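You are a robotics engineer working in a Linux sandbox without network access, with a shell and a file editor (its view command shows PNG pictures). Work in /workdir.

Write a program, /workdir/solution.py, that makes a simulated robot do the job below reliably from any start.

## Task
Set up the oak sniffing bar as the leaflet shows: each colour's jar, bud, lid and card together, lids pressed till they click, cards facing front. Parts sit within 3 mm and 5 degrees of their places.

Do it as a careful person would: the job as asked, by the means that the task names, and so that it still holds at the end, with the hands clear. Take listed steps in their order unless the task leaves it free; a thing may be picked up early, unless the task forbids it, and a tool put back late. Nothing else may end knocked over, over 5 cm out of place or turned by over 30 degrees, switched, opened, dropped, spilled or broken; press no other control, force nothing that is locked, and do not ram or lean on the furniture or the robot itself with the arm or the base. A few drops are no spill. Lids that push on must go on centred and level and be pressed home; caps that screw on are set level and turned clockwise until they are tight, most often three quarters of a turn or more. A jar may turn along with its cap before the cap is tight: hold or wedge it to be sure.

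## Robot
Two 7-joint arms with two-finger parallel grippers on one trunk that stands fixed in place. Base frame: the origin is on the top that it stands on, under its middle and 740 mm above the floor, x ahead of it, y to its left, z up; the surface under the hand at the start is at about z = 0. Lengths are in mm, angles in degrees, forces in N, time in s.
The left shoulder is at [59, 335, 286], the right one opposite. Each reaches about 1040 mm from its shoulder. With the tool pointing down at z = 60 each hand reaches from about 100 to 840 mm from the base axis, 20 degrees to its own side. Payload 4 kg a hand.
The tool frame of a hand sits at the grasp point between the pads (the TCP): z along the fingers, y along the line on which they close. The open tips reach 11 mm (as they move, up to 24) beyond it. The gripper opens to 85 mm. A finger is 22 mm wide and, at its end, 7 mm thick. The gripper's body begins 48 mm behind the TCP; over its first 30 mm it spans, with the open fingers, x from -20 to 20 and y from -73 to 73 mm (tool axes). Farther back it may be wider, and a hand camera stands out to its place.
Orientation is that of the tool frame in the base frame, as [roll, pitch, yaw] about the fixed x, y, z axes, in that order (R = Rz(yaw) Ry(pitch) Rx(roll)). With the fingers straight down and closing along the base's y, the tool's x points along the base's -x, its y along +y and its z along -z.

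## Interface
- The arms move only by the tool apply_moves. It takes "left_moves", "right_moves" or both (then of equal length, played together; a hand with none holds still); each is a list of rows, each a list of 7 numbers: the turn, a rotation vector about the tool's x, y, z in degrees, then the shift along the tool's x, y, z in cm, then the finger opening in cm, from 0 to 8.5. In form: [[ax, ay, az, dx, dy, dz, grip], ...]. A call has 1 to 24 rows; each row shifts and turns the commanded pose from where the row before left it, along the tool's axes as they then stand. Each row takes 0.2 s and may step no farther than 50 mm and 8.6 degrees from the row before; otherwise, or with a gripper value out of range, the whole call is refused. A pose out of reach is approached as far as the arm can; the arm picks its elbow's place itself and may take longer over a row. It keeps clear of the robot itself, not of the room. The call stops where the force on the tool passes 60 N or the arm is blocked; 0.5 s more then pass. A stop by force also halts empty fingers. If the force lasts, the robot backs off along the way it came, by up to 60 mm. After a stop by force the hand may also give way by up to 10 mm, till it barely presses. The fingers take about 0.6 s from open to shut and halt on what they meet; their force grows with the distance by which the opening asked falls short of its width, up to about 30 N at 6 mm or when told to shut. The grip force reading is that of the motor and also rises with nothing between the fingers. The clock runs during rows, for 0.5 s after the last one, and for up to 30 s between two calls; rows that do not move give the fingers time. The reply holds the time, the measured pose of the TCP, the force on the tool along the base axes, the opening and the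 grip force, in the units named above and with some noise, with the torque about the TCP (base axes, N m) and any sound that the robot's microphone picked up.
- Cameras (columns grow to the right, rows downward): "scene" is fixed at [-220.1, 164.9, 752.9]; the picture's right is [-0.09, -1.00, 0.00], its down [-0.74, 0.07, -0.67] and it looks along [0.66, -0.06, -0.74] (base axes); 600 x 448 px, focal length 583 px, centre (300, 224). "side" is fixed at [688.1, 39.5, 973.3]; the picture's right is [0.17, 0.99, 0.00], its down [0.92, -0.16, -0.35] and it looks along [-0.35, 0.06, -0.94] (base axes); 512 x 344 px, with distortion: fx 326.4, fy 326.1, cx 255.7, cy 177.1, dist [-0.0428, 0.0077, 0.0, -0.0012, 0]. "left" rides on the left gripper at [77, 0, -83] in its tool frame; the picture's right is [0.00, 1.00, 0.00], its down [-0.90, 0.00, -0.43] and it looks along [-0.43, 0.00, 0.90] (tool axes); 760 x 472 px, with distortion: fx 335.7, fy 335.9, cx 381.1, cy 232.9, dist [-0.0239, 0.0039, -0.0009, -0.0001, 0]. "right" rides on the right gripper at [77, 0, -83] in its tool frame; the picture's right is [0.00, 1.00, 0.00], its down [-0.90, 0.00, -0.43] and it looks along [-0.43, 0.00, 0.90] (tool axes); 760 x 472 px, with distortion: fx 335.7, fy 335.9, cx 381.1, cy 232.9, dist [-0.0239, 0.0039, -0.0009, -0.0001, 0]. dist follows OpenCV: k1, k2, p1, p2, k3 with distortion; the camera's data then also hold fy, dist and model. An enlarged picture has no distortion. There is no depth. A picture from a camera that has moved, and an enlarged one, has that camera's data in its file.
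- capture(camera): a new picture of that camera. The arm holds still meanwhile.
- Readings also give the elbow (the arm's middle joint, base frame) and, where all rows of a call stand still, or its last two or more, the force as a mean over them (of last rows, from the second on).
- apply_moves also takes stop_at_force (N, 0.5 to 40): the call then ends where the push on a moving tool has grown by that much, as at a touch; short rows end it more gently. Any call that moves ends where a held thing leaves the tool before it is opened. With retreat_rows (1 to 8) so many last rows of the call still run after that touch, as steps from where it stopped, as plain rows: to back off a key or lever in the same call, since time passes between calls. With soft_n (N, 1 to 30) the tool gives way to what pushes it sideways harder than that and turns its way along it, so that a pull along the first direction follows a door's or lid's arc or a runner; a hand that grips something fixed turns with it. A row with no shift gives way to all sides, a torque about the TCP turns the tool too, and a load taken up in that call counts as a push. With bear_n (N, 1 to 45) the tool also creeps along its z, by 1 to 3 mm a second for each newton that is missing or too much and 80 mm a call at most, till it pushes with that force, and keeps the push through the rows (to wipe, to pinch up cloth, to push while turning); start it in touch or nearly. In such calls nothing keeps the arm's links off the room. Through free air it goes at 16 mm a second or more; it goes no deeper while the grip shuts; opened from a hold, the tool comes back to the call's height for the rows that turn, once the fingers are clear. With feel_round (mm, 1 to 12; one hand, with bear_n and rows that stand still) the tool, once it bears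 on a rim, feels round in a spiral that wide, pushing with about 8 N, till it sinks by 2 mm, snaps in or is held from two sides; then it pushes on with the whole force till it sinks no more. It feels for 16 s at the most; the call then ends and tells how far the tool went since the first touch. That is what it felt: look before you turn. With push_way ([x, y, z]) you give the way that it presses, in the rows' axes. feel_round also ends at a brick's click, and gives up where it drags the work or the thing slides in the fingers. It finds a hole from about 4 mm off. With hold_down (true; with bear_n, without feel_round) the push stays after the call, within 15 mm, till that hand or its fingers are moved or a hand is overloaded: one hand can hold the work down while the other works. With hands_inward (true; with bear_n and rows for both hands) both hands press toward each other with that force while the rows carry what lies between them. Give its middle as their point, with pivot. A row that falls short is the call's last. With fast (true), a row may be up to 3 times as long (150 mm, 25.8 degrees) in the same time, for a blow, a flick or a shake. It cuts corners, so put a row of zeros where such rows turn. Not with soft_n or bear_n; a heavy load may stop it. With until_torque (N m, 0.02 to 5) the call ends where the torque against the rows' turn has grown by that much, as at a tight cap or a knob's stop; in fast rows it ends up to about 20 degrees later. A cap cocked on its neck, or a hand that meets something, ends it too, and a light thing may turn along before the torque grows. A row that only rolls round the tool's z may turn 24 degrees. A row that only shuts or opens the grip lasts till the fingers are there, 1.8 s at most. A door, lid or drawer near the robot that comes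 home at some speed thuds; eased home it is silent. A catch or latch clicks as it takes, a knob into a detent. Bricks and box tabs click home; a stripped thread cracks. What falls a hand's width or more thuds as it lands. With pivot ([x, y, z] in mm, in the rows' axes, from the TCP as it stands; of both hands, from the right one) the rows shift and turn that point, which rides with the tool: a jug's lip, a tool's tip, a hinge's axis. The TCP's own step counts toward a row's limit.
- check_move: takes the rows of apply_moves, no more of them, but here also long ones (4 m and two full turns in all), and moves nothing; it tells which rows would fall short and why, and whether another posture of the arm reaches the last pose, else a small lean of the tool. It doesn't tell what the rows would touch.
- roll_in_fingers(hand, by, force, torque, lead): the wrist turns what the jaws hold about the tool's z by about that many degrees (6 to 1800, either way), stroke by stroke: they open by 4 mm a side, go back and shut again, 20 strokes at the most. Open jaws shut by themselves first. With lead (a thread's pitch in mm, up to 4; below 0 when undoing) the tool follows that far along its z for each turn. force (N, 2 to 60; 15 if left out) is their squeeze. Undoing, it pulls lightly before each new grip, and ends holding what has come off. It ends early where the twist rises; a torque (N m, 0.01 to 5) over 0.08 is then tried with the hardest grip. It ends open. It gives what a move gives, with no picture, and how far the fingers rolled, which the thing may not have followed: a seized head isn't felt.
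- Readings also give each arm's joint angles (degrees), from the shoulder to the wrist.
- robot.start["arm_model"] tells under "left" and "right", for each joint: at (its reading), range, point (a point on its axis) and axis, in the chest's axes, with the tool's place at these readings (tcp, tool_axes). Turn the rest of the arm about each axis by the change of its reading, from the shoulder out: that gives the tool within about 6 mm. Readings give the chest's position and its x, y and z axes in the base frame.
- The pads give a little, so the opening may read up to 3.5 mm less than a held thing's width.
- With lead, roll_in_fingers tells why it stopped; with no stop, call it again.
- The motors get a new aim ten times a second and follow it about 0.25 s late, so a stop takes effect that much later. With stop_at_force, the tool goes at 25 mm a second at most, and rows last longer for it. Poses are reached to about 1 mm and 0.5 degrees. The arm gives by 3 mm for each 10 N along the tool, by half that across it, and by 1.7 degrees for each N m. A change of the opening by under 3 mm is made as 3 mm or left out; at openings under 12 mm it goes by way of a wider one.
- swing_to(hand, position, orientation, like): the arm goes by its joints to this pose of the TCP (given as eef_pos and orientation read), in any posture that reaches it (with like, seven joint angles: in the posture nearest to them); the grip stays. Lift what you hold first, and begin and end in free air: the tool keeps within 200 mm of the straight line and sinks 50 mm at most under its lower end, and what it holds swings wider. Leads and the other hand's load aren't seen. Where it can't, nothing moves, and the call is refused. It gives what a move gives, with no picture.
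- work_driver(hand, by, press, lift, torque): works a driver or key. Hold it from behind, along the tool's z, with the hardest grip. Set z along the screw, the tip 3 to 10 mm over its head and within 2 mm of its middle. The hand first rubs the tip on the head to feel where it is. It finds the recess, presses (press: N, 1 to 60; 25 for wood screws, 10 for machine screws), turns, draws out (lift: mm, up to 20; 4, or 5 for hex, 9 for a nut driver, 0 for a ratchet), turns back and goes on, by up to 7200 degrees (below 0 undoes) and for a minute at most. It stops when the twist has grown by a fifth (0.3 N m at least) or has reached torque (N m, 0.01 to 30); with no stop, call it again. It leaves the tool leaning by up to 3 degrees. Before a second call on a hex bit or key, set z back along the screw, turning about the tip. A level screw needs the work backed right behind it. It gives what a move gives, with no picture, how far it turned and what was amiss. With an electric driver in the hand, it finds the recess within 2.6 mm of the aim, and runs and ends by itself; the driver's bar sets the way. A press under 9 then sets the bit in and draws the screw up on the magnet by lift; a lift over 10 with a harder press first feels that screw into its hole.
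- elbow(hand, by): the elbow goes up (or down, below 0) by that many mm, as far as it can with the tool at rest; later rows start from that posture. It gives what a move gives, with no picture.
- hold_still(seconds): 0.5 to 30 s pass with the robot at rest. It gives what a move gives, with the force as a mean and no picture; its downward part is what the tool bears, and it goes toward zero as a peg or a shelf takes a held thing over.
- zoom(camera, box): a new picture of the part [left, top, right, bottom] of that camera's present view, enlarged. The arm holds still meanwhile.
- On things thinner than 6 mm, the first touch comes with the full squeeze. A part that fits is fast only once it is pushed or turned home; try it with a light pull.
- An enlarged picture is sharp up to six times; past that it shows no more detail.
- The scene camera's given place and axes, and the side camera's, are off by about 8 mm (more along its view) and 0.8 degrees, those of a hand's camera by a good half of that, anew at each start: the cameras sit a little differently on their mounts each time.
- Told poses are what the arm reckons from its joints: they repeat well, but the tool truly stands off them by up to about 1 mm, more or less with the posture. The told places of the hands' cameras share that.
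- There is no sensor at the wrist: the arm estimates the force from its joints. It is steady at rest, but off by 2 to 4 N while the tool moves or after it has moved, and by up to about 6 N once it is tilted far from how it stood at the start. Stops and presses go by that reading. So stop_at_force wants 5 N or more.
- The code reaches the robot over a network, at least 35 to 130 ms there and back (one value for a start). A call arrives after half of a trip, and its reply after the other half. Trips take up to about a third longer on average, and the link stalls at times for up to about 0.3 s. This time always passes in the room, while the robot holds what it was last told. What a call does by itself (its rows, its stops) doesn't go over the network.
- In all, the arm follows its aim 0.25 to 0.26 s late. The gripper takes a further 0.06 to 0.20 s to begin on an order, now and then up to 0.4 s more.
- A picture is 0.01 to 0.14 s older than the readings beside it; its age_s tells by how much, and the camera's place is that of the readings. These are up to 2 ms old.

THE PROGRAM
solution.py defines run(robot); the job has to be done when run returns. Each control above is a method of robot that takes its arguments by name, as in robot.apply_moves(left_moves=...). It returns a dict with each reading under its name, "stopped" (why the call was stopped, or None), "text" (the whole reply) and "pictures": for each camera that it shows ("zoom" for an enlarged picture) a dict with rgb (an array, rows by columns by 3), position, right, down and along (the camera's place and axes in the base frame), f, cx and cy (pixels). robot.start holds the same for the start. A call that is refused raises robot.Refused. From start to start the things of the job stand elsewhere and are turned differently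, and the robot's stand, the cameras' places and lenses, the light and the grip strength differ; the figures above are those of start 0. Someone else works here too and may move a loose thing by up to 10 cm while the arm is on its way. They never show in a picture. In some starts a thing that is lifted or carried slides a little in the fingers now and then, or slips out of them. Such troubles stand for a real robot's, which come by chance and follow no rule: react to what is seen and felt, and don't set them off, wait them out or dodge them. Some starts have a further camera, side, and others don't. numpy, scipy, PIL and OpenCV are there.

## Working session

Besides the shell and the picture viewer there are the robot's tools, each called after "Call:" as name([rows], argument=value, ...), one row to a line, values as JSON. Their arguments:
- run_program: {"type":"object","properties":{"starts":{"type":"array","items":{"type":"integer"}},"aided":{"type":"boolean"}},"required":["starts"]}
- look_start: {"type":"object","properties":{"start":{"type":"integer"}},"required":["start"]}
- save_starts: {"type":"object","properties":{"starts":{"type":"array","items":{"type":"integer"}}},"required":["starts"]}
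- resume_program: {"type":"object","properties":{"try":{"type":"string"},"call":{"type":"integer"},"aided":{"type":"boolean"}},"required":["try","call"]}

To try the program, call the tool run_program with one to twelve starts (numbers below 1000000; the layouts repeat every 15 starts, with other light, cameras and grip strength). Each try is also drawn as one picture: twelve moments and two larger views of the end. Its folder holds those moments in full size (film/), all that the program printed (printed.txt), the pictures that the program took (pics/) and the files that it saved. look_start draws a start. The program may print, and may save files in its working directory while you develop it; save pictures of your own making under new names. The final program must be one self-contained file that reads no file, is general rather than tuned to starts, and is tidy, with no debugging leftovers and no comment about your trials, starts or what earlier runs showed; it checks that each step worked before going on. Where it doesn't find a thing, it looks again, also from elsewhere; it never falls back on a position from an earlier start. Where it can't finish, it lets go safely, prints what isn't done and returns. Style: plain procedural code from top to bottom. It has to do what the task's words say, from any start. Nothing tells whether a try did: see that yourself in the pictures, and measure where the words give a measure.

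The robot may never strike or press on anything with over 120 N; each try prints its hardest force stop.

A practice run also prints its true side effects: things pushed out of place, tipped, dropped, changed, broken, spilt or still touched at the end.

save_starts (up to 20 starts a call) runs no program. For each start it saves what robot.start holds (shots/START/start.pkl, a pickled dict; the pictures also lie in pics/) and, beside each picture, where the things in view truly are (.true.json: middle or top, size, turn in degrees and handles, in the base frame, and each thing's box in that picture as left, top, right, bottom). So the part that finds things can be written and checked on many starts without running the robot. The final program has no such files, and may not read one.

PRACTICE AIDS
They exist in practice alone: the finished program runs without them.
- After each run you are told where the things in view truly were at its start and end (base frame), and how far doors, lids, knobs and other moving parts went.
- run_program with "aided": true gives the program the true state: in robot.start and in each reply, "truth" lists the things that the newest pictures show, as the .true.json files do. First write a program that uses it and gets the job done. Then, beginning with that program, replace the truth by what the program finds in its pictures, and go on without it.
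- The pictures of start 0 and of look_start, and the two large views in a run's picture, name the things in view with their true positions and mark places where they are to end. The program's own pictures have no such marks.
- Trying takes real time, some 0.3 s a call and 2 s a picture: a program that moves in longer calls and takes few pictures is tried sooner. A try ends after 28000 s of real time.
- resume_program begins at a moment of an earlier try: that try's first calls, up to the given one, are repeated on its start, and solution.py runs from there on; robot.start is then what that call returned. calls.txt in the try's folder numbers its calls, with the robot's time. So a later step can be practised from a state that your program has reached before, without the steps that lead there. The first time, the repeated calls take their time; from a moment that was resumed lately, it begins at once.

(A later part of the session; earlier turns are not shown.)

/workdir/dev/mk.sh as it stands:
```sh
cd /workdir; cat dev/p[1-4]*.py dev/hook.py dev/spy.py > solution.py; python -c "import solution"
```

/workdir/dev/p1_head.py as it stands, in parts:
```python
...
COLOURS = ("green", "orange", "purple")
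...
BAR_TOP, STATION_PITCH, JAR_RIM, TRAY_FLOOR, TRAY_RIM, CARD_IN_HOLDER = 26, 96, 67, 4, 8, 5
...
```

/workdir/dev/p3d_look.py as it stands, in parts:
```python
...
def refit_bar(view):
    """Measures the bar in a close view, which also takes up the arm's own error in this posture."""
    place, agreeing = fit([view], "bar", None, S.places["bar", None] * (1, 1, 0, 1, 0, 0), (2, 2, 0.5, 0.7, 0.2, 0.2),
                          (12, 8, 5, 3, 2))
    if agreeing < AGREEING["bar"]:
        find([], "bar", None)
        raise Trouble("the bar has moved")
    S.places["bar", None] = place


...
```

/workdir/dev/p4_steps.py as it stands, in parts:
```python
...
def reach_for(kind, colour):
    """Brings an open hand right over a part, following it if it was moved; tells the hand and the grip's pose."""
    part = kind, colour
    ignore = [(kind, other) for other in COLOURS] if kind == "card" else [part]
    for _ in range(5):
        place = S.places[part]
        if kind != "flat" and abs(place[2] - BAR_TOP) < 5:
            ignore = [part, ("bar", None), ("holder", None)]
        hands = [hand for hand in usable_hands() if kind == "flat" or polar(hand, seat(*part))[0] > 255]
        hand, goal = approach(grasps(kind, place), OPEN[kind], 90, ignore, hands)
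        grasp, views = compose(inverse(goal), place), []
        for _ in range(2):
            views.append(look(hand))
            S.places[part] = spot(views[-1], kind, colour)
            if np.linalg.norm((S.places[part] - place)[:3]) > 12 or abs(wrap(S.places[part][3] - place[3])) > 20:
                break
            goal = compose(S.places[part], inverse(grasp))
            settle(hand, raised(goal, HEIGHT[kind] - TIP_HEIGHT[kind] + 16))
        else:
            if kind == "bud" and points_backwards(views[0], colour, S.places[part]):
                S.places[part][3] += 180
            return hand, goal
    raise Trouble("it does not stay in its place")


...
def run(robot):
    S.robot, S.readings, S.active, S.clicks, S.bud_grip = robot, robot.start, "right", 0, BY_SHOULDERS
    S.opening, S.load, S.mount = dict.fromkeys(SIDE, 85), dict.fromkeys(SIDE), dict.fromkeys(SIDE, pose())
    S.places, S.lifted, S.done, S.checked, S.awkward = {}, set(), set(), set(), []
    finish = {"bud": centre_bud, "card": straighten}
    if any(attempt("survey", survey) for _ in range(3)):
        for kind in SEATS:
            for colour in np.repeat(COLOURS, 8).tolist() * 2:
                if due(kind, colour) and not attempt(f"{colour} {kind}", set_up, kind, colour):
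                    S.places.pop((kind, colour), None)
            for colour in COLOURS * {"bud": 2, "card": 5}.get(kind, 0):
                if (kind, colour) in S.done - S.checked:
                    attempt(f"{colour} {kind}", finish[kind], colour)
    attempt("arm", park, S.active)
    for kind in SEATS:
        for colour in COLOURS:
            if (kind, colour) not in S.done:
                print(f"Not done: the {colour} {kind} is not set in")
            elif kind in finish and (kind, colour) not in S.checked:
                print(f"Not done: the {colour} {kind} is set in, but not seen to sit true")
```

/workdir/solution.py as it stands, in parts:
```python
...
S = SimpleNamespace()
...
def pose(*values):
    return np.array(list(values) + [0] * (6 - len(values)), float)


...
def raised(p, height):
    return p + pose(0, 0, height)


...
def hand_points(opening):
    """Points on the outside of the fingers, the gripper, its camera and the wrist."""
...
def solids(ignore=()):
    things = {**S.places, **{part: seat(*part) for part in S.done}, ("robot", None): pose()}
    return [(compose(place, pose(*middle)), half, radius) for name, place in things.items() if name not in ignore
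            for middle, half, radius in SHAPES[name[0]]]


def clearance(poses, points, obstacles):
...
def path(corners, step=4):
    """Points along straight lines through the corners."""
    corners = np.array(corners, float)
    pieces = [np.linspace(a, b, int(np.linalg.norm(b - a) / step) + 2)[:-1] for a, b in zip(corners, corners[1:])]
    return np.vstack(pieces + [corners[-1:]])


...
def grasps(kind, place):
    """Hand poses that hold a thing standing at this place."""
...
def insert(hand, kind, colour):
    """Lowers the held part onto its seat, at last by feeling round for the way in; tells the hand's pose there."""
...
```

Call:
run_program(starts=[85,86,87,88,89,90,91,92,93,94,95,96])

```text
start 85: the program ran to its end; ended at 1075 s after 778 calls; force stops 0; side effects: none; picture: runs/101_start85/film.png
truly, at the start (base frame, mm): oak jar bar middle [359.0, -45.0, 14.0], turned -31.0 degrees; green sniffing jar middle [-19.0, 131.0, 26.0], turned -64.0 degrees; green bud middle [320.0, -353.0, 14.0], turned 28.0 degrees; green name card middle [573.0, -264.0, 63.0], turned -50.0 degrees; orange sniffing jar middle [157.0, 79.0, 26.0], turned -41.0 degrees; orange bud middle [260.0, -278.0, 14.0], turned 42.0 degrees; orange name card middle [602.0, -239.0, 63.0], turned -50.0 degrees; purple sniffing jar middle [121.0, -120.0, 26.0], turned -25.0 degrees; purple bud middle [290.0, -316.0, 14.0], turned 56.0 degrees; purple name card middle [544.0, -288.0, 63.0], turned -50.0 degrees; green lens lid middle [225.0, 128.0, 8.0], turned -56.0 degrees; orange lens lid middle [69.0, 187.0, 8.0], turned -73.0 degrees; purple lens lid middle [311.0, 246.0, 8.0], turned -66.0 degrees; leaflet middle [555.0, 82.0, 133.0], turned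 -45.0 degrees; card holder middle [572.0, -264.0, 13.0], turned -50.0 degrees; sample tray middle [290.0, -316.0, 4.0], turned -52.0 degrees
truly, at the end (base frame, mm): oak jar bar middle [359.0, -45.0, 14.0], turned -31.0 degrees; green sniffing jar middle [273.0, -4.0, 41.0], turned -106.0 degrees; green bud middle [273.0, -3.0, 45.0], turned -33.0 degrees; green name card middle [298.0, 41.0, 73.0], turned -31.0 degrees; orange sniffing jar middle [355.0, -51.0, 41.0], turned -25.0 degrees; orange bud middle [355.0, -51.0, 45.0], turned -34.0 degrees; orange name card middle [381.0, -8.0, 73.0], turned -31.0 degrees; purple sniffing jar middle [438.0, -101.0, 41.0], turned -59.0 degrees; purple bud middle [437.0, -101.0, 45.0], turned -35.0 degrees; purple name card middle [464.0, -58.0, 73.0], turned -31.0 degrees; green lens lid middle [273.0, -4.0, 69.0], turned -12.0 degrees; orange lens lid middle [355.0, -51.0, 69.0], turned 61.0 degrees; purple lens lid middle [438.0, -101.0, 69.0], turned -112.0 degrees
Trouble with the orange bud: it slips out of the fingers
Trouble with the purple bud: it is not seen in its jar
Trouble with the green card: the hand lost its load or was stopped on its way up

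start 86: the program ran to its end; ended at 857 s after 654 calls; force stops 0; side effects: none; picture: runs/101_start86/film.png
truly, at the start (base frame, mm): oak jar bar middle [350.0, -74.0, 14.0], turned -51.0 degrees; green sniffing jar middle [78.0, 55.0, 26.0], turned -20.0 degrees; green bud middle [479.0, -392.0, 14.0], turned 8.0 degrees; green name card middle [539.0, -210.0, 63.0], turned -46.0 degrees; orange sniffing jar middle [199.0, 56.0, 26.0], turned -47.0 degrees; orange bud middle [449.0, -300.0, 14.0], turned 22.0 degrees; orange name card middle [566.0, -183.0, 63.0], turned -46.0 degrees; purple sniffing jar middle [107.0, -86.0, 26.0], turned -36.0 degrees; purple bud middle [464.0, -346.0, 14.0], turned 36.0 degrees; purple name card middle [511.0, -237.0, 63.0], turned -46.0 degrees; green lens lid middle [295.0, 169.0, 8.0], turned -64.0 degrees; orange lens lid middle [126.0, 166.0, 8.0], turned -46.0 degrees; purple lens lid middle [201.0, 246.0, 8.0], turned -23.0 degrees; sample tray middle [463.0, -346.0, 4.0], turned -72.0 degrees; leaflet middle [576.0, 22.0, 133.0], turned -38.0 degrees; card holder middle [538.0, -211.0, 13.0], turned -46.0 degrees
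truly, at the end (base frame, mm): oak jar bar middle [350.0, -74.0, 14.0], turned -51.0 degrees; green sniffing jar middle [285.0, -4.0, 41.0], turned -41.0 degrees; green bud middle [284.0, -4.0, 45.0], turned -51.0 degrees; green name card middle [324.0, 28.0, 73.0], turned -51.0 degrees; orange sniffing jar middle [344.0, -78.0, 41.0], turned -64.0 degrees; orange bud middle [344.0, -79.0, 45.0], turned -51.0 degrees; orange name card middle [384.0, -47.0, 73.0], turned -51.0 degrees; purple sniffing jar middle [404.0, -153.0, 41.0], turned -71.0 degrees; purple bud middle [404.0, -153.0, 45.0], turned -53.0 degrees; purple name card middle [444.0, -121.0, 73.0], turned -51.0 degrees; green lens lid middle [285.0, -4.0, 69.0], turned -115.0 degrees; orange lens lid middle [344.0, -78.0, 69.0], turned 172.0 degrees; purple lens lid middle [404.0, -153.0, 69.0], turned -74.0 degrees
Trouble with the green bud: it slips out of the fingers

start 87: the program ran to its end; ended at 920 s after 664 calls; force stops 0; side effects: none; picture: runs/101_start87/film.png
truly, at the start (base frame, mm): oak jar bar middle [361.0, -114.0, 14.0], turned -36.0 degrees; green sniffing jar middle [79.0, -85.0, 26.0], turned -8.0 degrees; green bud middle [543.0, -400.0, 14.0], turned 29.0 degrees; green name card middle [594.0, -282.0, 63.0], turned -48.0 degrees; orange sniffing jar middle [185.0, 56.0, 26.0], turned -37.0 degrees; orange bud middle [483.0, -325.0, 14.0], turned 43.0 degrees; orange name card middle [623.0, -257.0, 63.0], turned -48.0 degrees; purple sniffing jar middle [154.0, -33.0, 26.0], turned -39.0 degrees; purple bud middle [513.0, -362.0, 14.0], turned 57.0 degrees; purple name card middle [566.0, -307.0, 63.0], turned -48.0 degrees; green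 lens lid middle [265.0, 129.0, 8.0], turned -40.0 degrees; orange lens lid middle [66.0, 112.0, 8.0], turned -43.0 degrees; purple lens lid middle [134.0, 160.0, 8.0], turned -63.0 degrees; leaflet middle [588.0, 43.0, 133.0], turned -55.0 degrees; sample tray middle [513.0, -363.0, 4.0], turned -51.0 degrees; card holder middle [594.0, -283.0, 13.0], turned -48.0 degrees
truly, at the end (base frame, mm): oak jar bar middle [361.0, -114.0, 14.0], turned -36.0 degrees; green sniffing jar middle [279.0, -62.0, 41.0], turned 105.0 degrees; green bud middle [279.0, -63.0, 45.0], turned -34.0 degrees; green name card middle [310.0, -22.0, 73.0], turned -36.0 degrees; orange sniffing jar middle [357.0, -120.0, 41.0], turned -42.0 degrees; orange bud middle [356.0, -121.0, 45.0], turned -36.0 degrees; orange name card middle [387.0, -79.0, 73.0], turned -36.0 degrees; purple sniffing jar middle [434.0, -177.0, 41.0], turned -91.0 degrees; purple bud middle [433.0, -177.0, 45.0], turned -37.0 degrees; purple name card middle [465.0, -136.0, 73.0], turned -36.0 degrees; green lens lid middle [279.0, -62.0, 69.0], turned -47.0 degrees; orange lens lid middle [357.0, -120.0, 69.0], turned -71.0 degrees; purple lens lid middle [434.0, -177.0, 69.0], turned -55.0 degrees
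Trouble with the orange lid: stopped in row 8 (right hand): the held thing left the tool; the commanded pose is now the measured one

start 88: the program ran to its end; ended at 976 s after 744 calls; force stops 0; side effects: none; picture: runs/101_start88/film.png
truly, at the start (base frame, mm): oak jar bar middle [296.0, -48.0, 14.0], turned -46.0 degrees; green sniffing jar middle [-10.0, 119.0, 26.0], turned -48.0 degrees; green bud middle [370.0, -366.0, 14.0], turned 49.0 degrees; green name card middle [643.0, -150.0, 63.0], turned -77.0 degrees; orange sniffing jar middle [154.0, 133.0, 26.0], turned -36.0 degrees; orange bud middle [288.0, -317.0, 14.0], turned 63.0 degrees; orange name card middle [680.0, -141.0, 63.0], turned -77.0 degrees; purple sniffing jar middle [120.0, -36.0, 26.0], turned -35.0 degrees; purple bud middle [329.0, -341.0, 14.0], turned 77.0 degrees; purple name card middle [606.0, -158.0, 63.0], turned -77.0 degrees; green lens lid middle [261.0, 213.0, 8.0], turned -49.0 degrees; orange lens lid middle [73.0, 225.0, 8.0], turned -50.0 degrees; purple lens lid middle [173.0, 267.0, 8.0], turned -31.0 degrees; leaflet middle [462.0, 225.0, 133.0], turned -47.0 degrees; card holder middle [642.0, -150.0, 13.0], turned -77.0 degrees; sample tray middle [329.0, -341.0, 4.0], turned -31.0 degrees
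truly, at the end (base frame, mm): oak jar bar middle [296.0, -48.0, 14.0], turned -46.0 degrees; green sniffing jar middle [224.0, 16.0, 41.0], turned -50.0 degrees; green bud middle [223.0, 16.0, 45.0], turned -47.0 degrees; green name card middle [261.0, 52.0, 73.0], turned -46.0 degrees; orange sniffing jar middle [290.0, -53.0, 41.0], turned -82.0 degrees; orange bud middle [289.0, -53.0, 45.0], turned -48.0 degrees; orange name card middle [327.0, -18.0, 73.0], turned -46.0 degrees; purple sniffing jar middle [356.0, -123.0, 41.0], turned -23.0 degrees; purple bud middle [356.0, -122.0, 45.0], turned -49.0 degrees; purple name card middle [393.0, -87.0, 73.0], turned -46.0 degrees; green lens lid middle [224.0, 16.0, 69.0], turned -95.0 degrees; orange lens lid middle [290.0, -53.0, 69.0], turned 99.0 degrees; purple lens lid middle [356.0, -123.0, 69.0], turned -33.0 degrees
Trouble with the green bud: it slips out of the fingers
Trouble with the orange bud: it slips out of the fingers

start 89: the program ran to its end; ended at 1066 s after 755 calls; force stops 0; side effects: none; picture: runs/101_start89/film.png
truly, at the start (base frame, mm): oak jar bar middle [371.0, -55.0, 14.0], turned -30.0 degrees; green sniffing jar middle [71.0, -68.0, 26.0], turned -7.0 degrees; green bud middle [440.0, -396.0, 14.0], turned 36.0 degrees; green name card middle [592.0, -254.0, 63.0], turned -31.0 degrees; orange sniffing jar middle [188.0, 78.0, 26.0], turned -66.0 degrees; orange bud middle [372.0, -329.0, 14.0], turned 50.0 degrees; orange name card middle [611.0, -222.0, 63.0], turned -31.0 degrees; purple sniffing jar middle [126.0, -13.0, 26.0], turned -45.0 degrees; purple bud middle [406.0, -363.0, 14.0], turned 64.0 degrees; purple name card middle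 [572.0, -287.0, 63.0], turned -31.0 degrees; green lens lid middle [273.0, 157.0, 8.0], turned -43.0 degrees; orange lens lid middle [60.0, 125.0, 8.0], turned -74.0 degrees; purple lens lid middle [155.0, 179.0, 8.0], turned -69.0 degrees; leaflet middle [567.0, 105.0, 133.0], turned -40.0 degrees; sample tray middle [406.0, -363.0, 4.0], turned -44.0 degrees; card holder middle [591.0, -255.0, 13.0], turned -31.0 degrees
truly, at the end (base frame, mm): oak jar bar middle [371.0, -55.0, 14.0], turned -30.0 degrees; green sniffing jar middle [284.0, -13.0, 41.0], turned -8.0 degrees; green bud middle [284.0, -14.0, 45.0], turned -31.0 degrees; green name card middle [310.0, 31.0, 73.0], turned -30.0 degrees; orange sniffing jar middle [367.0, -62.0, 41.0], turned 98.0 degrees; orange bud middle [367.0, -63.0, 45.0], turned -32.0 degrees; orange name card middle [393.0, -18.0, 73.0], turned -30.0 degrees; purple sniffing jar middle [451.0, -110.0, 41.0], turned -63.0 degrees; purple bud middle [451.0, -111.0, 45.0], turned -32.0 degrees; purple name card middle [476.0, -66.0, 73.0], turned -30.0 degrees; green lens lid middle [284.0, -13.0, 69.0], turned -73.0 degrees; orange lens lid middle [367.0, -62.0, 69.0], turned -134.0 degrees; purple lens lid middle [451.0, -110.0, 69.0], turned -99.0 degrees
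Trouble with the green bud: it slips out of the fingers

start 90: the program ran to its end; ended at 1031 s after 804 calls; force stops 0; side effects: none; picture: runs/101_start90/film.png
truly, at the start (base frame, mm): oak jar bar middle [427.0, 78.0, 14.0], turned -153.0 degrees; green sniffing jar middle [426.0, 439.0, 26.0], turned -171.0 degrees; green bud middle [125.0, 28.0, 14.0], turned -36.0 degrees; green name card middle [247.0, -126.0, 63.0], turned -124.0 degrees; orange sniffing jar middle [540.0, 270.0, 26.0], turned -126.0 degrees; orange bud middle [167.0, 114.0, 14.0], turned -22.0 degrees; orange name card middle [279.0, -147.0, 63.0], turned -124.0 degrees; purple sniffing jar middle [398.0, 336.0, 26.0], turned -161.0 degrees; purple bud middle [146.0, 71.0, 14.0], turned -8.0 degrees; purple name card middle [216.0, -105.0, 63.0], turned -124.0 degrees; green lens lid middle [660.0, 173.0, 8.0], turned -133.0 degrees; orange lens lid middle [514.0, 365.0, 8.0], turned -129.0 degrees; purple lens lid middle [743.0, 212.0, 8.0], turned -165.0 degrees; leaflet middle [572.0, -139.0, 133.0], turned -139.0 degrees; sample tray middle [146.0, 71.0, 4.0], turned -116.0 degrees; card holder middle [246.0, -125.0, 13.0], turned -124.0 degrees
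truly, at the end (base frame, mm): oak jar bar middle [427.0, 78.0, 14.0], turned -153.0 degrees; green sniffing jar middle [510.0, 128.0, 41.0], turned 158.0 degrees; green bud middle [509.0, 129.0, 44.0], turned -153.0 degrees; green name card middle [533.0, 82.0, 73.0], turned -153.0 degrees; orange sniffing jar middle [424.0, 85.0, 41.0], turned -54.0 degrees; orange bud middle [423.0, 86.0, 45.0], turned -152.0 degrees; orange name card middle [446.0, 39.0, 73.0], turned -153.0 degrees; purple sniffing jar middle [338.0, 41.0, 41.0], turned -91.0 degrees; purple bud middle [338.0, 42.0, 45.0], turned -155.0 degrees; purple name card middle [361.0, -4.0, 73.0], turned -153.0 degrees; green lens lid middle [510.0, 128.0, 69.0], turned -150.0 degrees; orange lens lid middle [424.0, 85.0, 69.0], turned -178.0 degrees; purple lens lid middle [338.0, 41.0, 69.0], turned 146.0 degrees
Trouble with the green bud: it slips out of the fingers
Trouble with the green bud: it slips out of the fingers

start 91: the program ran to its end; ended at 827 s after 602 calls; force stops 0; side effects: none; picture: runs/101_start91/film.png
truly, at the start (base frame, mm): oak jar bar middle [340.0, -18.0, 14.0], turned -20.0 degrees; green sniffing jar middle [48.0, 102.0, 26.0], turned -55.0 degrees; green bud middle [416.0, -390.0, 14.0], turned 56.0 degrees; green name card middle [544.0, -236.0, 63.0], turned -75.0 degrees; orange sniffing jar middle [146.0, 86.0, 26.0], turned -26.0 degrees; orange bud middle [328.0, -351.0, 14.0], turned 70.0 degrees; orange name card middle [580.0, -227.0, 63.0], turned -75.0 degrees; purple sniffing jar middle [130.0, -114.0, 26.0], turned -61.0 degrees; purple bud middle [372.0, -371.0, 14.0], turned 84.0 degrees; purple name card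 middle [507.0, -246.0, 63.0], turned -75.0 degrees; green lens lid middle [205.0, 165.0, 8.0], turned -62.0 degrees; orange lens lid middle [112.0, 182.0, 8.0], turned -45.0 degrees; purple lens lid middle [184.0, 311.0, 8.0], turned -40.0 degrees; leaflet middle [510.0, 179.0, 133.0], turned -50.0 degrees; sample tray middle [372.0, -371.0, 4.0], turned -24.0 degrees; card holder middle [542.0, -237.0, 13.0], turned -75.0 degrees
truly, at the end (base frame, mm): oak jar bar middle [340.0, -18.0, 14.0], turned -20.0 degrees; green sniffing jar middle [248.0, 7.0, 41.0], turned -75.0 degrees; green bud middle [248.0, 6.0, 45.0], turned -19.0 degrees; green name card middle [265.0, 56.0, 73.0], turned -20.0 degrees; orange sniffing jar middle [337.0, -26.0, 41.0], turned 164.0 degrees; orange bud middle [338.0, -27.0, 45.0], turned -18.0 degrees; orange name card middle [354.0, 23.0, 73.0], turned -20.0 degrees; purple sniffing jar middle [429.0, -57.0, 41.0], turned 72.0 degrees; purple bud middle [429.0, -58.0, 45.0], turned -19.0 degrees; purple name card middle [446.0, -10.0, 73.0], turned -20.0 degrees; green lens lid middle [248.0, 7.0, 69.0], turned -81.0 degrees; orange lens lid middle [337.0, -26.0, 69.0], turned -48.0 degrees; purple lens lid middle [429.0, -57.0, 69.0], turned 75.0 degrees

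start 92: the program ran to its end; ended at 755 s after 585 calls; force stops 0; side effects: none; picture: runs/101_start92/film.png
truly, at the start (base frame, mm): oak jar bar middle [354.0, -40.0, 14.0], turned -24.0 degrees; green sniffing jar middle [17.0, 147.0, 26.0], turned -73.0 degrees; green bud middle [490.0, -410.0, 14.0], turned -3.0 degrees; green name card middle [572.0, -171.0, 63.0], turned -51.0 degrees; orange sniffing jar middle [135.0, 88.0, 26.0], turned -44.0 degrees; orange bud middle [477.0, -315.0, 14.0], turned 11.0 degrees; orange name card middle [601.0, -147.0, 63.0], turned -51.0 degrees; purple sniffing jar middle [86.0, -65.0, 26.0], turned -77.0 degrees; purple bud middle [483.0, -362.0, 14.0], turned 25.0 degrees; purple name card middle [542.0, -195.0, 63.0], turned -51.0 degrees; green lens lid middle [215.0, 190.0, 8.0], turned -72.0 degrees; orange lens lid middle [93.0, 190.0, 8.0], turned -38.0 degrees; purple lens lid middle [294.0, 261.0, 8.0], turned -67.0 degrees; leaflet middle [554.0, 116.0, 133.0], turned -44.0 degrees; sample tray middle [483.0, -362.0, 4.0], turned -83.0 degrees; card holder middle [571.0, -172.0, 13.0], turned -51.0 degrees
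truly, at the end (base frame, mm): oak jar bar middle [354.0, -40.0, 14.0], turned -24.0 degrees; green sniffing jar middle [263.0, -8.0, 41.0], turned 158.0 degrees; green bud middle [264.0, -9.0, 45.0], turned -22.0 degrees; green name card middle [284.0, 39.0, 73.0], turned -24.0 degrees; orange sniffing jar middle [352.0, -47.0, 41.0], turned 157.0 degrees; orange bud middle [352.0, -47.0, 45.0], turned -22.0 degrees; orange name card middle [372.0, -1.0, 73.0], turned -25.0 degrees; purple sniffing jar middle [439.0, -87.0, 41.0], turned -71.0 degrees; purple bud middle [438.0, -86.0, 45.0], turned -23.0 degrees; purple name card middle [459.0, -40.0, 73.0], turned -25.0 degrees; green lens lid middle [263.0, -8.0, 69.0], turned -66.0 degrees; orange lens lid middle [352.0, -47.0, 69.0], turned -62.0 degrees; purple lens lid middle [439.0, -87.0, 69.0], turned -31.0 degrees

start 93: the program ran to its end; ended at 833 s after 578 calls; force stops 0; side effects: none; picture: runs/101_start93/film.png
truly, at the start (base frame, mm): oak jar bar middle [302.0, -53.0, 14.0], turned -64.0 degrees; green sniffing jar middle [-6.0, 116.0, 26.0], turned -29.0 degrees; green bud middle [336.0, -415.0, 14.0], turned 14.0 degrees; green name card middle [528.0, -175.0, 63.0], turned -9.0 degrees; orange sniffing jar middle [136.0, 130.0, 26.0], turned -39.0 degrees; orange bud middle [297.0, -327.0, 14.0], turned 28.0 degrees; orange name card middle [534.0, -138.0, 63.0], turned -9.0 degrees; purple sniffing jar middle [93.0, -53.0, 26.0], turned -45.0 degrees; purple bud middle [316.0, -371.0, 14.0], turned 42.0 degrees; purple name card middle [522.0, -213.0, 63.0], turned -9.0 degrees; green lens lid middle [297.0, 169.0, 8.0], turned -51.0 degrees; orange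 lens lid middle [53.0, 188.0, 8.0], turned -53.0 degrees; purple lens lid middle [150.0, 260.0, 8.0], turned -56.0 degrees; leaflet middle [509.0, 195.0, 133.0], turned -49.0 degrees; card holder middle [528.0, -177.0, 13.0], turned -9.0 degrees; sample tray middle [316.0, -371.0, 4.0], turned -66.0 degrees
truly, at the end (base frame, mm): oak jar bar middle [302.0, -53.0, 14.0], turned -64.0 degrees; green sniffing jar middle [252.0, 29.0, 41.0], turned -47.0 degrees; green bud middle [252.0, 29.0, 45.0], turned -64.0 degrees; green name card middle [298.0, 52.0, 73.0], turned -64.0 degrees; orange sniffing jar middle [296.0, -56.0, 41.0], turned -103.0 degrees; orange bud middle [295.0, -57.0, 45.0], turned -63.0 degrees; orange name card middle [342.0, -35.0, 73.0], turned -64.0 degrees; purple sniffing jar middle [338.0, -143.0, 41.0], turned -167.0 degrees; purple bud middle [336.0, -144.0, 45.0], turned -63.0 degrees; purple name card middle [385.0, -120.0, 73.0], turned -64.0 degrees; green lens lid middle [252.0, 29.0, 69.0], turned -85.0 degrees; orange lens lid middle [296.0, -56.0, 69.0], turned -72.0 degrees; purple lens lid middle [338.0, -143.0, 69.0], turned -89.0 degrees

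start 94: the program ran to its end; ended at 762 s after 554 calls; force stops 0; side effects: none; picture: runs/101_start94/film.png
truly, at the start (base frame, mm): oak jar bar middle [343.0, -86.0, 14.0], turned -39.0 degrees; green sniffing jar middle [40.0, 129.0, 26.0], turned -5.0 degrees; green bud middle [453.0, -451.0, 14.0], turned 39.0 degrees; green name card middle [514.0, -233.0, 63.0], turned -52.0 degrees; orange sniffing jar middle [195.0, 110.0, 26.0], turned -53.0 degrees; orange bud middle [381.0, -388.0, 14.0], turned 53.0 degrees; orange name card middle [544.0, -210.0, 63.0], turned -52.0 degrees; purple sniffing jar middle [109.0, 2.0, 26.0], turned -68.0 degrees; purple bud middle [417.0, -420.0, 14.0], turned 67.0 degrees; purple name card middle [484.0, -256.0, 63.0], turned -52.0 degrees; green lens lid middle [299.0, 180.0, 8.0], turned -68.0 degrees; orange lens lid middle [129.0, 158.0, 8.0], turned -45.0 degrees; purple lens lid middle [181.0, 226.0, 8.0], turned -70.0 degrees; leaflet middle [602.0, 49.0, 133.0], turned -53.0 degrees; sample tray middle [417.0, -420.0, 4.0], turned -41.0 degrees; card holder middle [513.0, -234.0, 13.0], turned -52.0 degrees
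truly, at the end (base frame, mm): oak jar bar middle [343.0, -86.0, 14.0], turned -39.0 degrees; green sniffing jar middle [264.0, -31.0, 41.0], turned -164.0 degrees; green bud middle [263.0, -33.0, 45.0], turned -38.0 degrees; green name card middle [295.0, 8.0, 73.0], turned -39.0 degrees; orange sniffing jar middle [339.0, -92.0, 41.0], turned -61.0 degrees; orange bud middle [339.0, -92.0, 45.0], turned -38.0 degrees; orange name card middle [371.0, -52.0, 73.0], turned -39.0 degrees; purple sniffing jar middle [414.0, -152.0, 41.0], turned 42.0 degrees; purple bud middle [413.0, -153.0, 45.0], turned -39.0 degrees; purple name card middle [445.0, -112.0, 73.0], turned -39.0 degrees; green lens lid middle [264.0, -31.0, 69.0], turned -61.0 degrees; orange lens lid middle [339.0, -92.0, 69.0], turned -68.0 degrees; purple lens lid middle [414.0, -152.0, 69.0], turned -108.0 degrees

start 95: the program ran to its end; ended at 1070 s after 745 calls; force stops 0; side effects: none; picture: runs/101_start95/film.png
truly, at the start (base frame, mm): oak jar bar middle [322.0, -47.0, 14.0], turned -56.0 degrees; green sniffing jar middle [20.0, 129.0, 26.0], turned -65.0 degrees; green bud middle [326.0, -326.0, 14.0], turned 74.0 degrees; green name card middle [527.0, -223.0, 63.0], turned -58.0 degrees; orange sniffing jar middle [172.0, 96.0, 26.0], turned -53.0 degrees; orange bud middle [231.0, -316.0, 14.0], turned 88.0 degrees; orange name card middle [560.0, -203.0, 63.0], turned -58.0 degrees; purple sniffing jar middle [72.0, -127.0, 26.0], turned -48.0 degrees; purple bud middle [279.0, -321.0, 14.0], turned 102.0 degrees; purple name card middle [495.0, -244.0, 63.0], turned -58.0 degrees; green lens lid middle [258.0, 179.0, 8.0], turned -44.0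 degrees; orange lens lid middle [86.0, 202.0, 8.0], turned -66.0 degrees; purple lens lid middle [178.0, 244.0, 8.0], turned -28.0 degrees; leaflet middle [606.0, 100.0, 133.0], turned -47.0 degrees; card holder middle [526.0, -224.0, 13.0], turned -58.0 degrees; sample tray middle [279.0, -321.0, 4.0], turned -6.0 degrees
truly, at the end (base frame, mm): oak jar bar middle [322.0, -47.0, 14.0], turned -56.0 degrees; green sniffing jar middle [262.0, 27.0, 41.0], turned 179.0 degrees; green bud middle [261.0, 26.0, 45.0], turned -56.0 degrees; green name card middle [304.0, 56.0, 73.0], turned -55.0 degrees; orange sniffing jar middle [315.0, -51.0, 41.0], turned -108.0 degrees; orange bud middle [239.0, -317.0, 14.0], turned 79.0 degrees; orange name card middle [357.0, -22.0, 73.0], turned -56.0 degrees; purple sniffing jar middle [371.0, -130.0, 41.0], turned 68.0 degrees; purple bud middle [370.0, -129.0, 45.0], turned -56.0 degrees; purple name card middle [412.0, -101.0, 73.0], turned -56.0 degrees; green lens lid middle [262.0, 27.0, 69.0], turned -96.0 degrees; orange lens lid middle [86.0, 202.0, 8.0], turned -66.0 degrees; purple lens lid middle [371.0, -130.0, 69.0], turned 60.0 degrees
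Trouble with the orange bud: it slips out of the fingers
Trouble with the orange bud: no hand finds a clear way there
Trouble with the orange bud: no hand finds a clear way there
Trouble with the orange bud: no hand finds a clear way there
Trouble with the purple bud: no hand finds a clear way there
Trouble with the purple bud: no hand finds a clear way there
Trouble with the purple bud: no hand finds a clear way there
Trouble with the purple bud: no hand finds a clear way there
Trouble with the orange bud: no hand finds a clear way there
Trouble with the orange bud: no hand finds a clear way there
Trouble with the orange bud: no hand finds a clear way there
Trouble with the orange bud: no hand finds a clear way there
Trouble with the purple bud: no hand finds a clear way there
Trouble with the purple bud: no hand finds a clear way there
Trouble with the purple bud: no hand finds a clear way there
Not done: the orange bud is not set in
Not done: the orange lid is not set in

start 96: the program ran to its end; ended at 832 s after 581 calls; force stops 0; side effects: none; picture: runs/101_start96/film.png
truly, at the start (base frame, mm): oak jar bar middle [342.0, -66.0, 14.0], turned -50.0 degrees; green sniffing jar middle [16.0, 133.0, 26.0], turned -60.0 degrees; green bud middle [423.0, -354.0, 14.0], turned 38.0 degrees; green name card middle [567.0, -270.0, 63.0], turned -58.0 degrees; orange sniffing jar middle [141.0, 97.0, 26.0], turned -78.0 degrees; orange bud middle [352.0, -290.0, 14.0], turned 52.0 degrees; orange name card middle [599.0, -249.0, 63.0], turned -58.0 degrees; purple sniffing jar middle [77.0, -125.0, 26.0], turned -6.0 degrees; purple bud middle [387.0, -322.0, 14.0], turned 66.0 degrees; purple name card middle [535.0, -290.0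, 63.0], turned -58.0 degrees; green lens lid middle [303.0, 240.0, 8.0], turned -63.0 degrees; orange lens lid middle [213.0, 181.0, 8.0], turned -69.0 degrees; purple lens lid middle [182.0, 319.0, 8.0], turned -29.0 degrees; leaflet middle [550.0, 85.0, 133.0], turned -36.0 degrees; sample tray middle [387.0, -322.0, 4.0], turned -42.0 degrees; card holder middle [566.0, -270.0, 13.0], turned -58.0 degrees
truly, at the end (base frame, mm): oak jar bar middle [342.0, -66.0, 14.0], turned -50.0 degrees; green sniffing jar middle [274.0, 3.0, 41.0], turned -78.0 degrees; green bud middle [273.0, 2.0, 45.0], turned -49.0 degrees; green name card middle [313.0, 36.0, 73.0], turned -50.0 degrees; orange sniffing jar middle [336.0, -71.0, 41.0], turned -128.0 degrees; orange bud middle [335.0, -72.0, 45.0], turned -50.0 degrees; orange name card middle [374.0, -38.0, 73.0], turned -49.0 degrees; purple sniffing jar middle [397.0, -144.0, 41.0], turned 63.0 degrees; purple bud middle [397.0, -145.0, 45.0], turned -50.0 degrees; purple name card middle [437.0, -112.0, 73.0], turned -50.0 degrees; green lens lid middle [274.0, 3.0, 69.0], turned -112.0 degrees; orange lens lid middle [336.0, -71.0, 69.0], turned -119.0 degrees; purple lens lid middle [397.0, -144.0, 69.0], turned -49.0 degrees
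Trouble with the purple jar: the bar has moved
```

```bash
cd /workdir && cat > dev/t28.py <<'EOF'
import sys; sys.path.insert(0,'/workdir')
from solution import *
S.done=set(); S.awkward=[]
for d in (48,44,42,40,36):
    S.places={('bud','orange'):pose(279-d,-317,4,79),('bud','purple'):pose(279,-321,4,102)}
    out=[]
    for c in ('orange','purple'):
        ob=solids([('bud',c)])
        out.append([round(clearance([raised(g,z) for z in np.linspace(0,90,6)],hand_points(31),ob),1) for g in grasps('bud',S.places['bud',c])])
    print(d,*[list(map(float,o)) for o in out])
EOF
python3 dev/t28.py; grep -n "" runs/101_start95/calls.txt | sed -n '1,3p'; grep -c "" runs/101_start95/calls.txt; grep -n "hold_still" runs/101_start95/calls.txt
```

```text
48 [5.0, 5.0, 5.3, 5.3, 5.7, 7.1, 5.4, 9.5, 5.3, 5.3] [5.4, 5.4, 4.5, 6.5, 3.8, 8.6, 3.5, 10.9, 6.5, 4.5]
44 [1.2, 1.2, 1.6, 1.5, 2.1, 4.4, 1.6, 7.0, 1.5, 1.6] [1.5, 1.5, 0.6, 2.7, 0.0, 5.4, 0.0, 8.0, 2.7, 0.6]
42 [0.0, 0.0, 0.0, 0.8, 0.2, 3.9, 0.8, 5.0, 0.8, 0.0] [0.0, 0.0, 0.0, 1.0, 0.0, 4.3, 0.0, 6.7, 1.0, 0.0]
40 [0.0, 0.0, 0.0, 0.8, 0.0, 2.1, 0.2, 3.1, 0.8, 0.0] [0.0, 0.0, 0.0, 0.8, 0.0, 3.9, 0.0, 4.7, 0.8, 0.0]
36 [0.0, 0.0, 0.0, 0.0, 0.0, 0.1, 0.0, 0.3, 0.0, 0.0] [0.0, 0.0, 0.0, 0.1, 0.0, 0.5, 0.0, 0.8, 0.1, 0.0]
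1:1 1.6 s apply_moves
2:2 2.8 s apply_moves
3:3 3.6 s apply_moves
745
195:195 290.4 s hold_still
248:248 375.7 s hold_still
509:509 767.4 s hold_still
```

View /workdir/runs/101_start95/film.png

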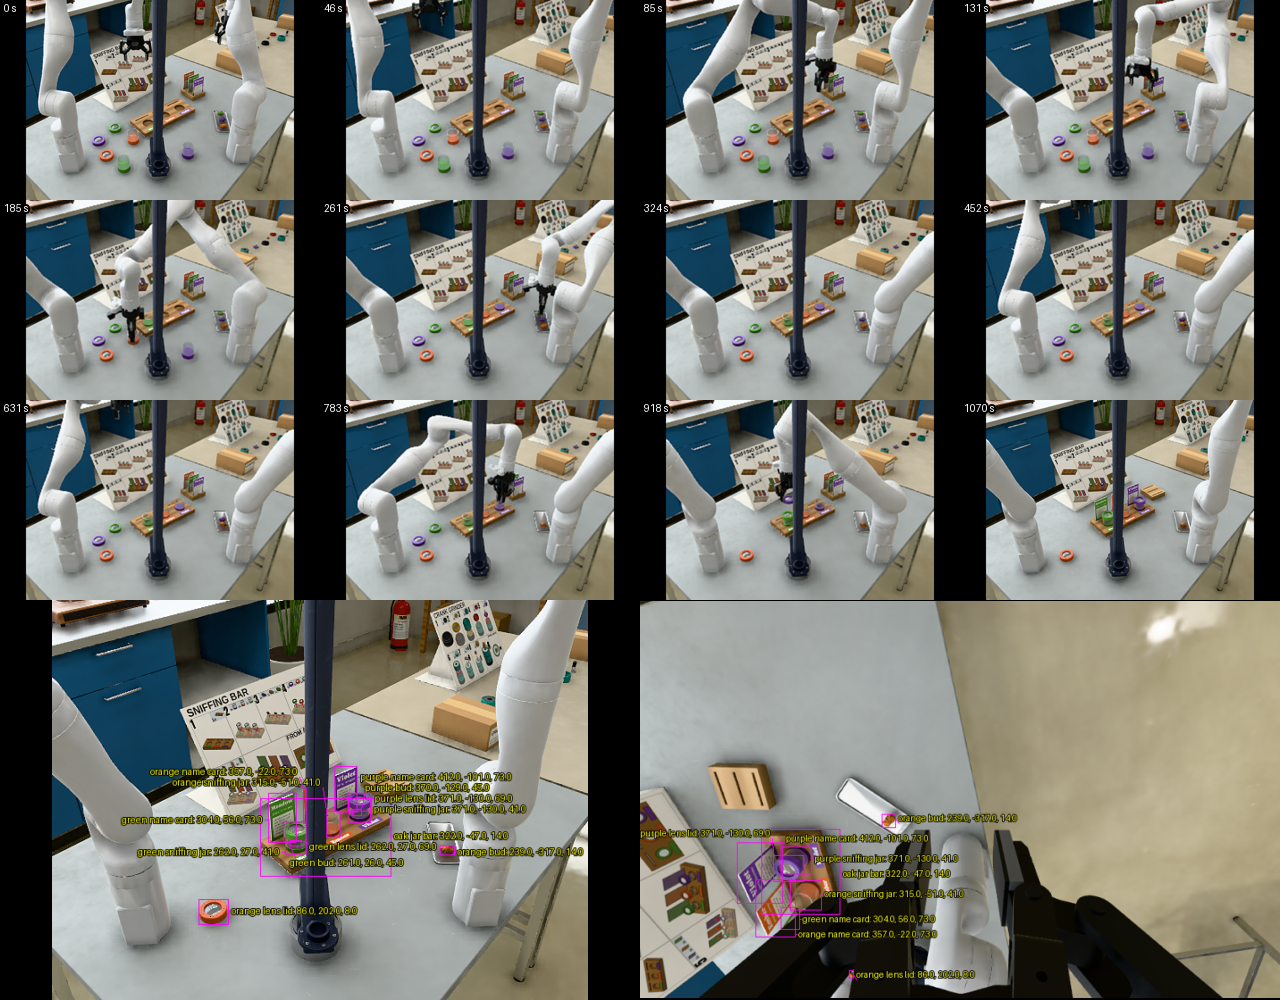

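```bash
cd /workdir && python3 - <<'EOF'
def sub(f,a,b):
    s=open(f).read(); assert s.count(a)==1,(f,a,s.count(a)); open(f,'w').write(s.replace(a,b))
sub('dev/p4_steps.py','''    ignore = [(kind, other) for other in COLOURS] if kind == "card" else [part]
    for _ in range(5):
        place = S.places[part]
        if kind != "flat" and abs(place[2] - BAR_TOP) < 5:
            ignore = [part, ("bar", None), ("holder", None)]
''','''    ignore = [(kind, other) for other in COLOURS] if kind in ("bud", "card") else [part]
    for _ in range(5):
        place = S.places[part]
        if kind != "flat" and abs(place[2] - BAR_TOP) < 5:
            ignore = [part, ("bar", None), ("holder", None)]
''')
sub('dev/p4_steps.py','np.repeat(COLOURS, 8).tolist() * 2','np.repeat(COLOURS, 6).tolist() * 4')
sub('dev/p3d_look.py','"the bar has moved"','"the bar is not seen where it was"')
EOF
sh dev/mk.sh; cat dev/mkres.py; sed -n '244,256p' runs/101_start95/calls.txt
```

```text
import sys,pickle,numpy as np
run,call=sys.argv[1],int(sys.argv[2]); O=[p for p in pickle.load(open(f'/workdir/runs/{run}/log.pkl','rb')) if p['n']<=call]
M={h:[p['mount'] for p in O if p['cam']==h][-1].tolist() for h in('left','right')}; p=O[-1]
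ask=[l for l in open(f'/workdir/runs/{run}/trace.txt') if l.startswith(f'{call} ')][0].split('ask ')[1].split()[0]
print(f'''
def restore(robot):
    S.robot,S.readings,S.clicks,S.bud_grip,S.awkward=robot,robot.start,0,BY_SIDES,[]
    S.load=dict.fromkeys(SIDE); S.checked=set(); S.lifted=set(); S.mount={{h:np.array(m) for h,m in {M}.items()}}
    S.places={{k:np.array(v) for k,v in { {k:v.round(2).tolist() for k,v in p['places'].items()} }.items()}}
    S.done={p['done']}
    S.active={p['cam']!r}; S.opening={{k:round(reading(k,'finger_gap')) for k in SIDE}}; S.opening[S.active]={ask}
'''.replace('np.str_',''))
244 368.3 s apply_moves
245 369.7 s apply_moves
246 371.1 s apply_moves
247 372.1 s apply_moves
248 375.7 s hold_still
249 377.1 s apply_moves
250 378.4 s apply_moves
251 378.6 s check_move
252 382.6 s apply_moves
253 382.6 s capture
254 382.8 s check_move
255 386.7 s apply_moves
256 386.7 s capture
```

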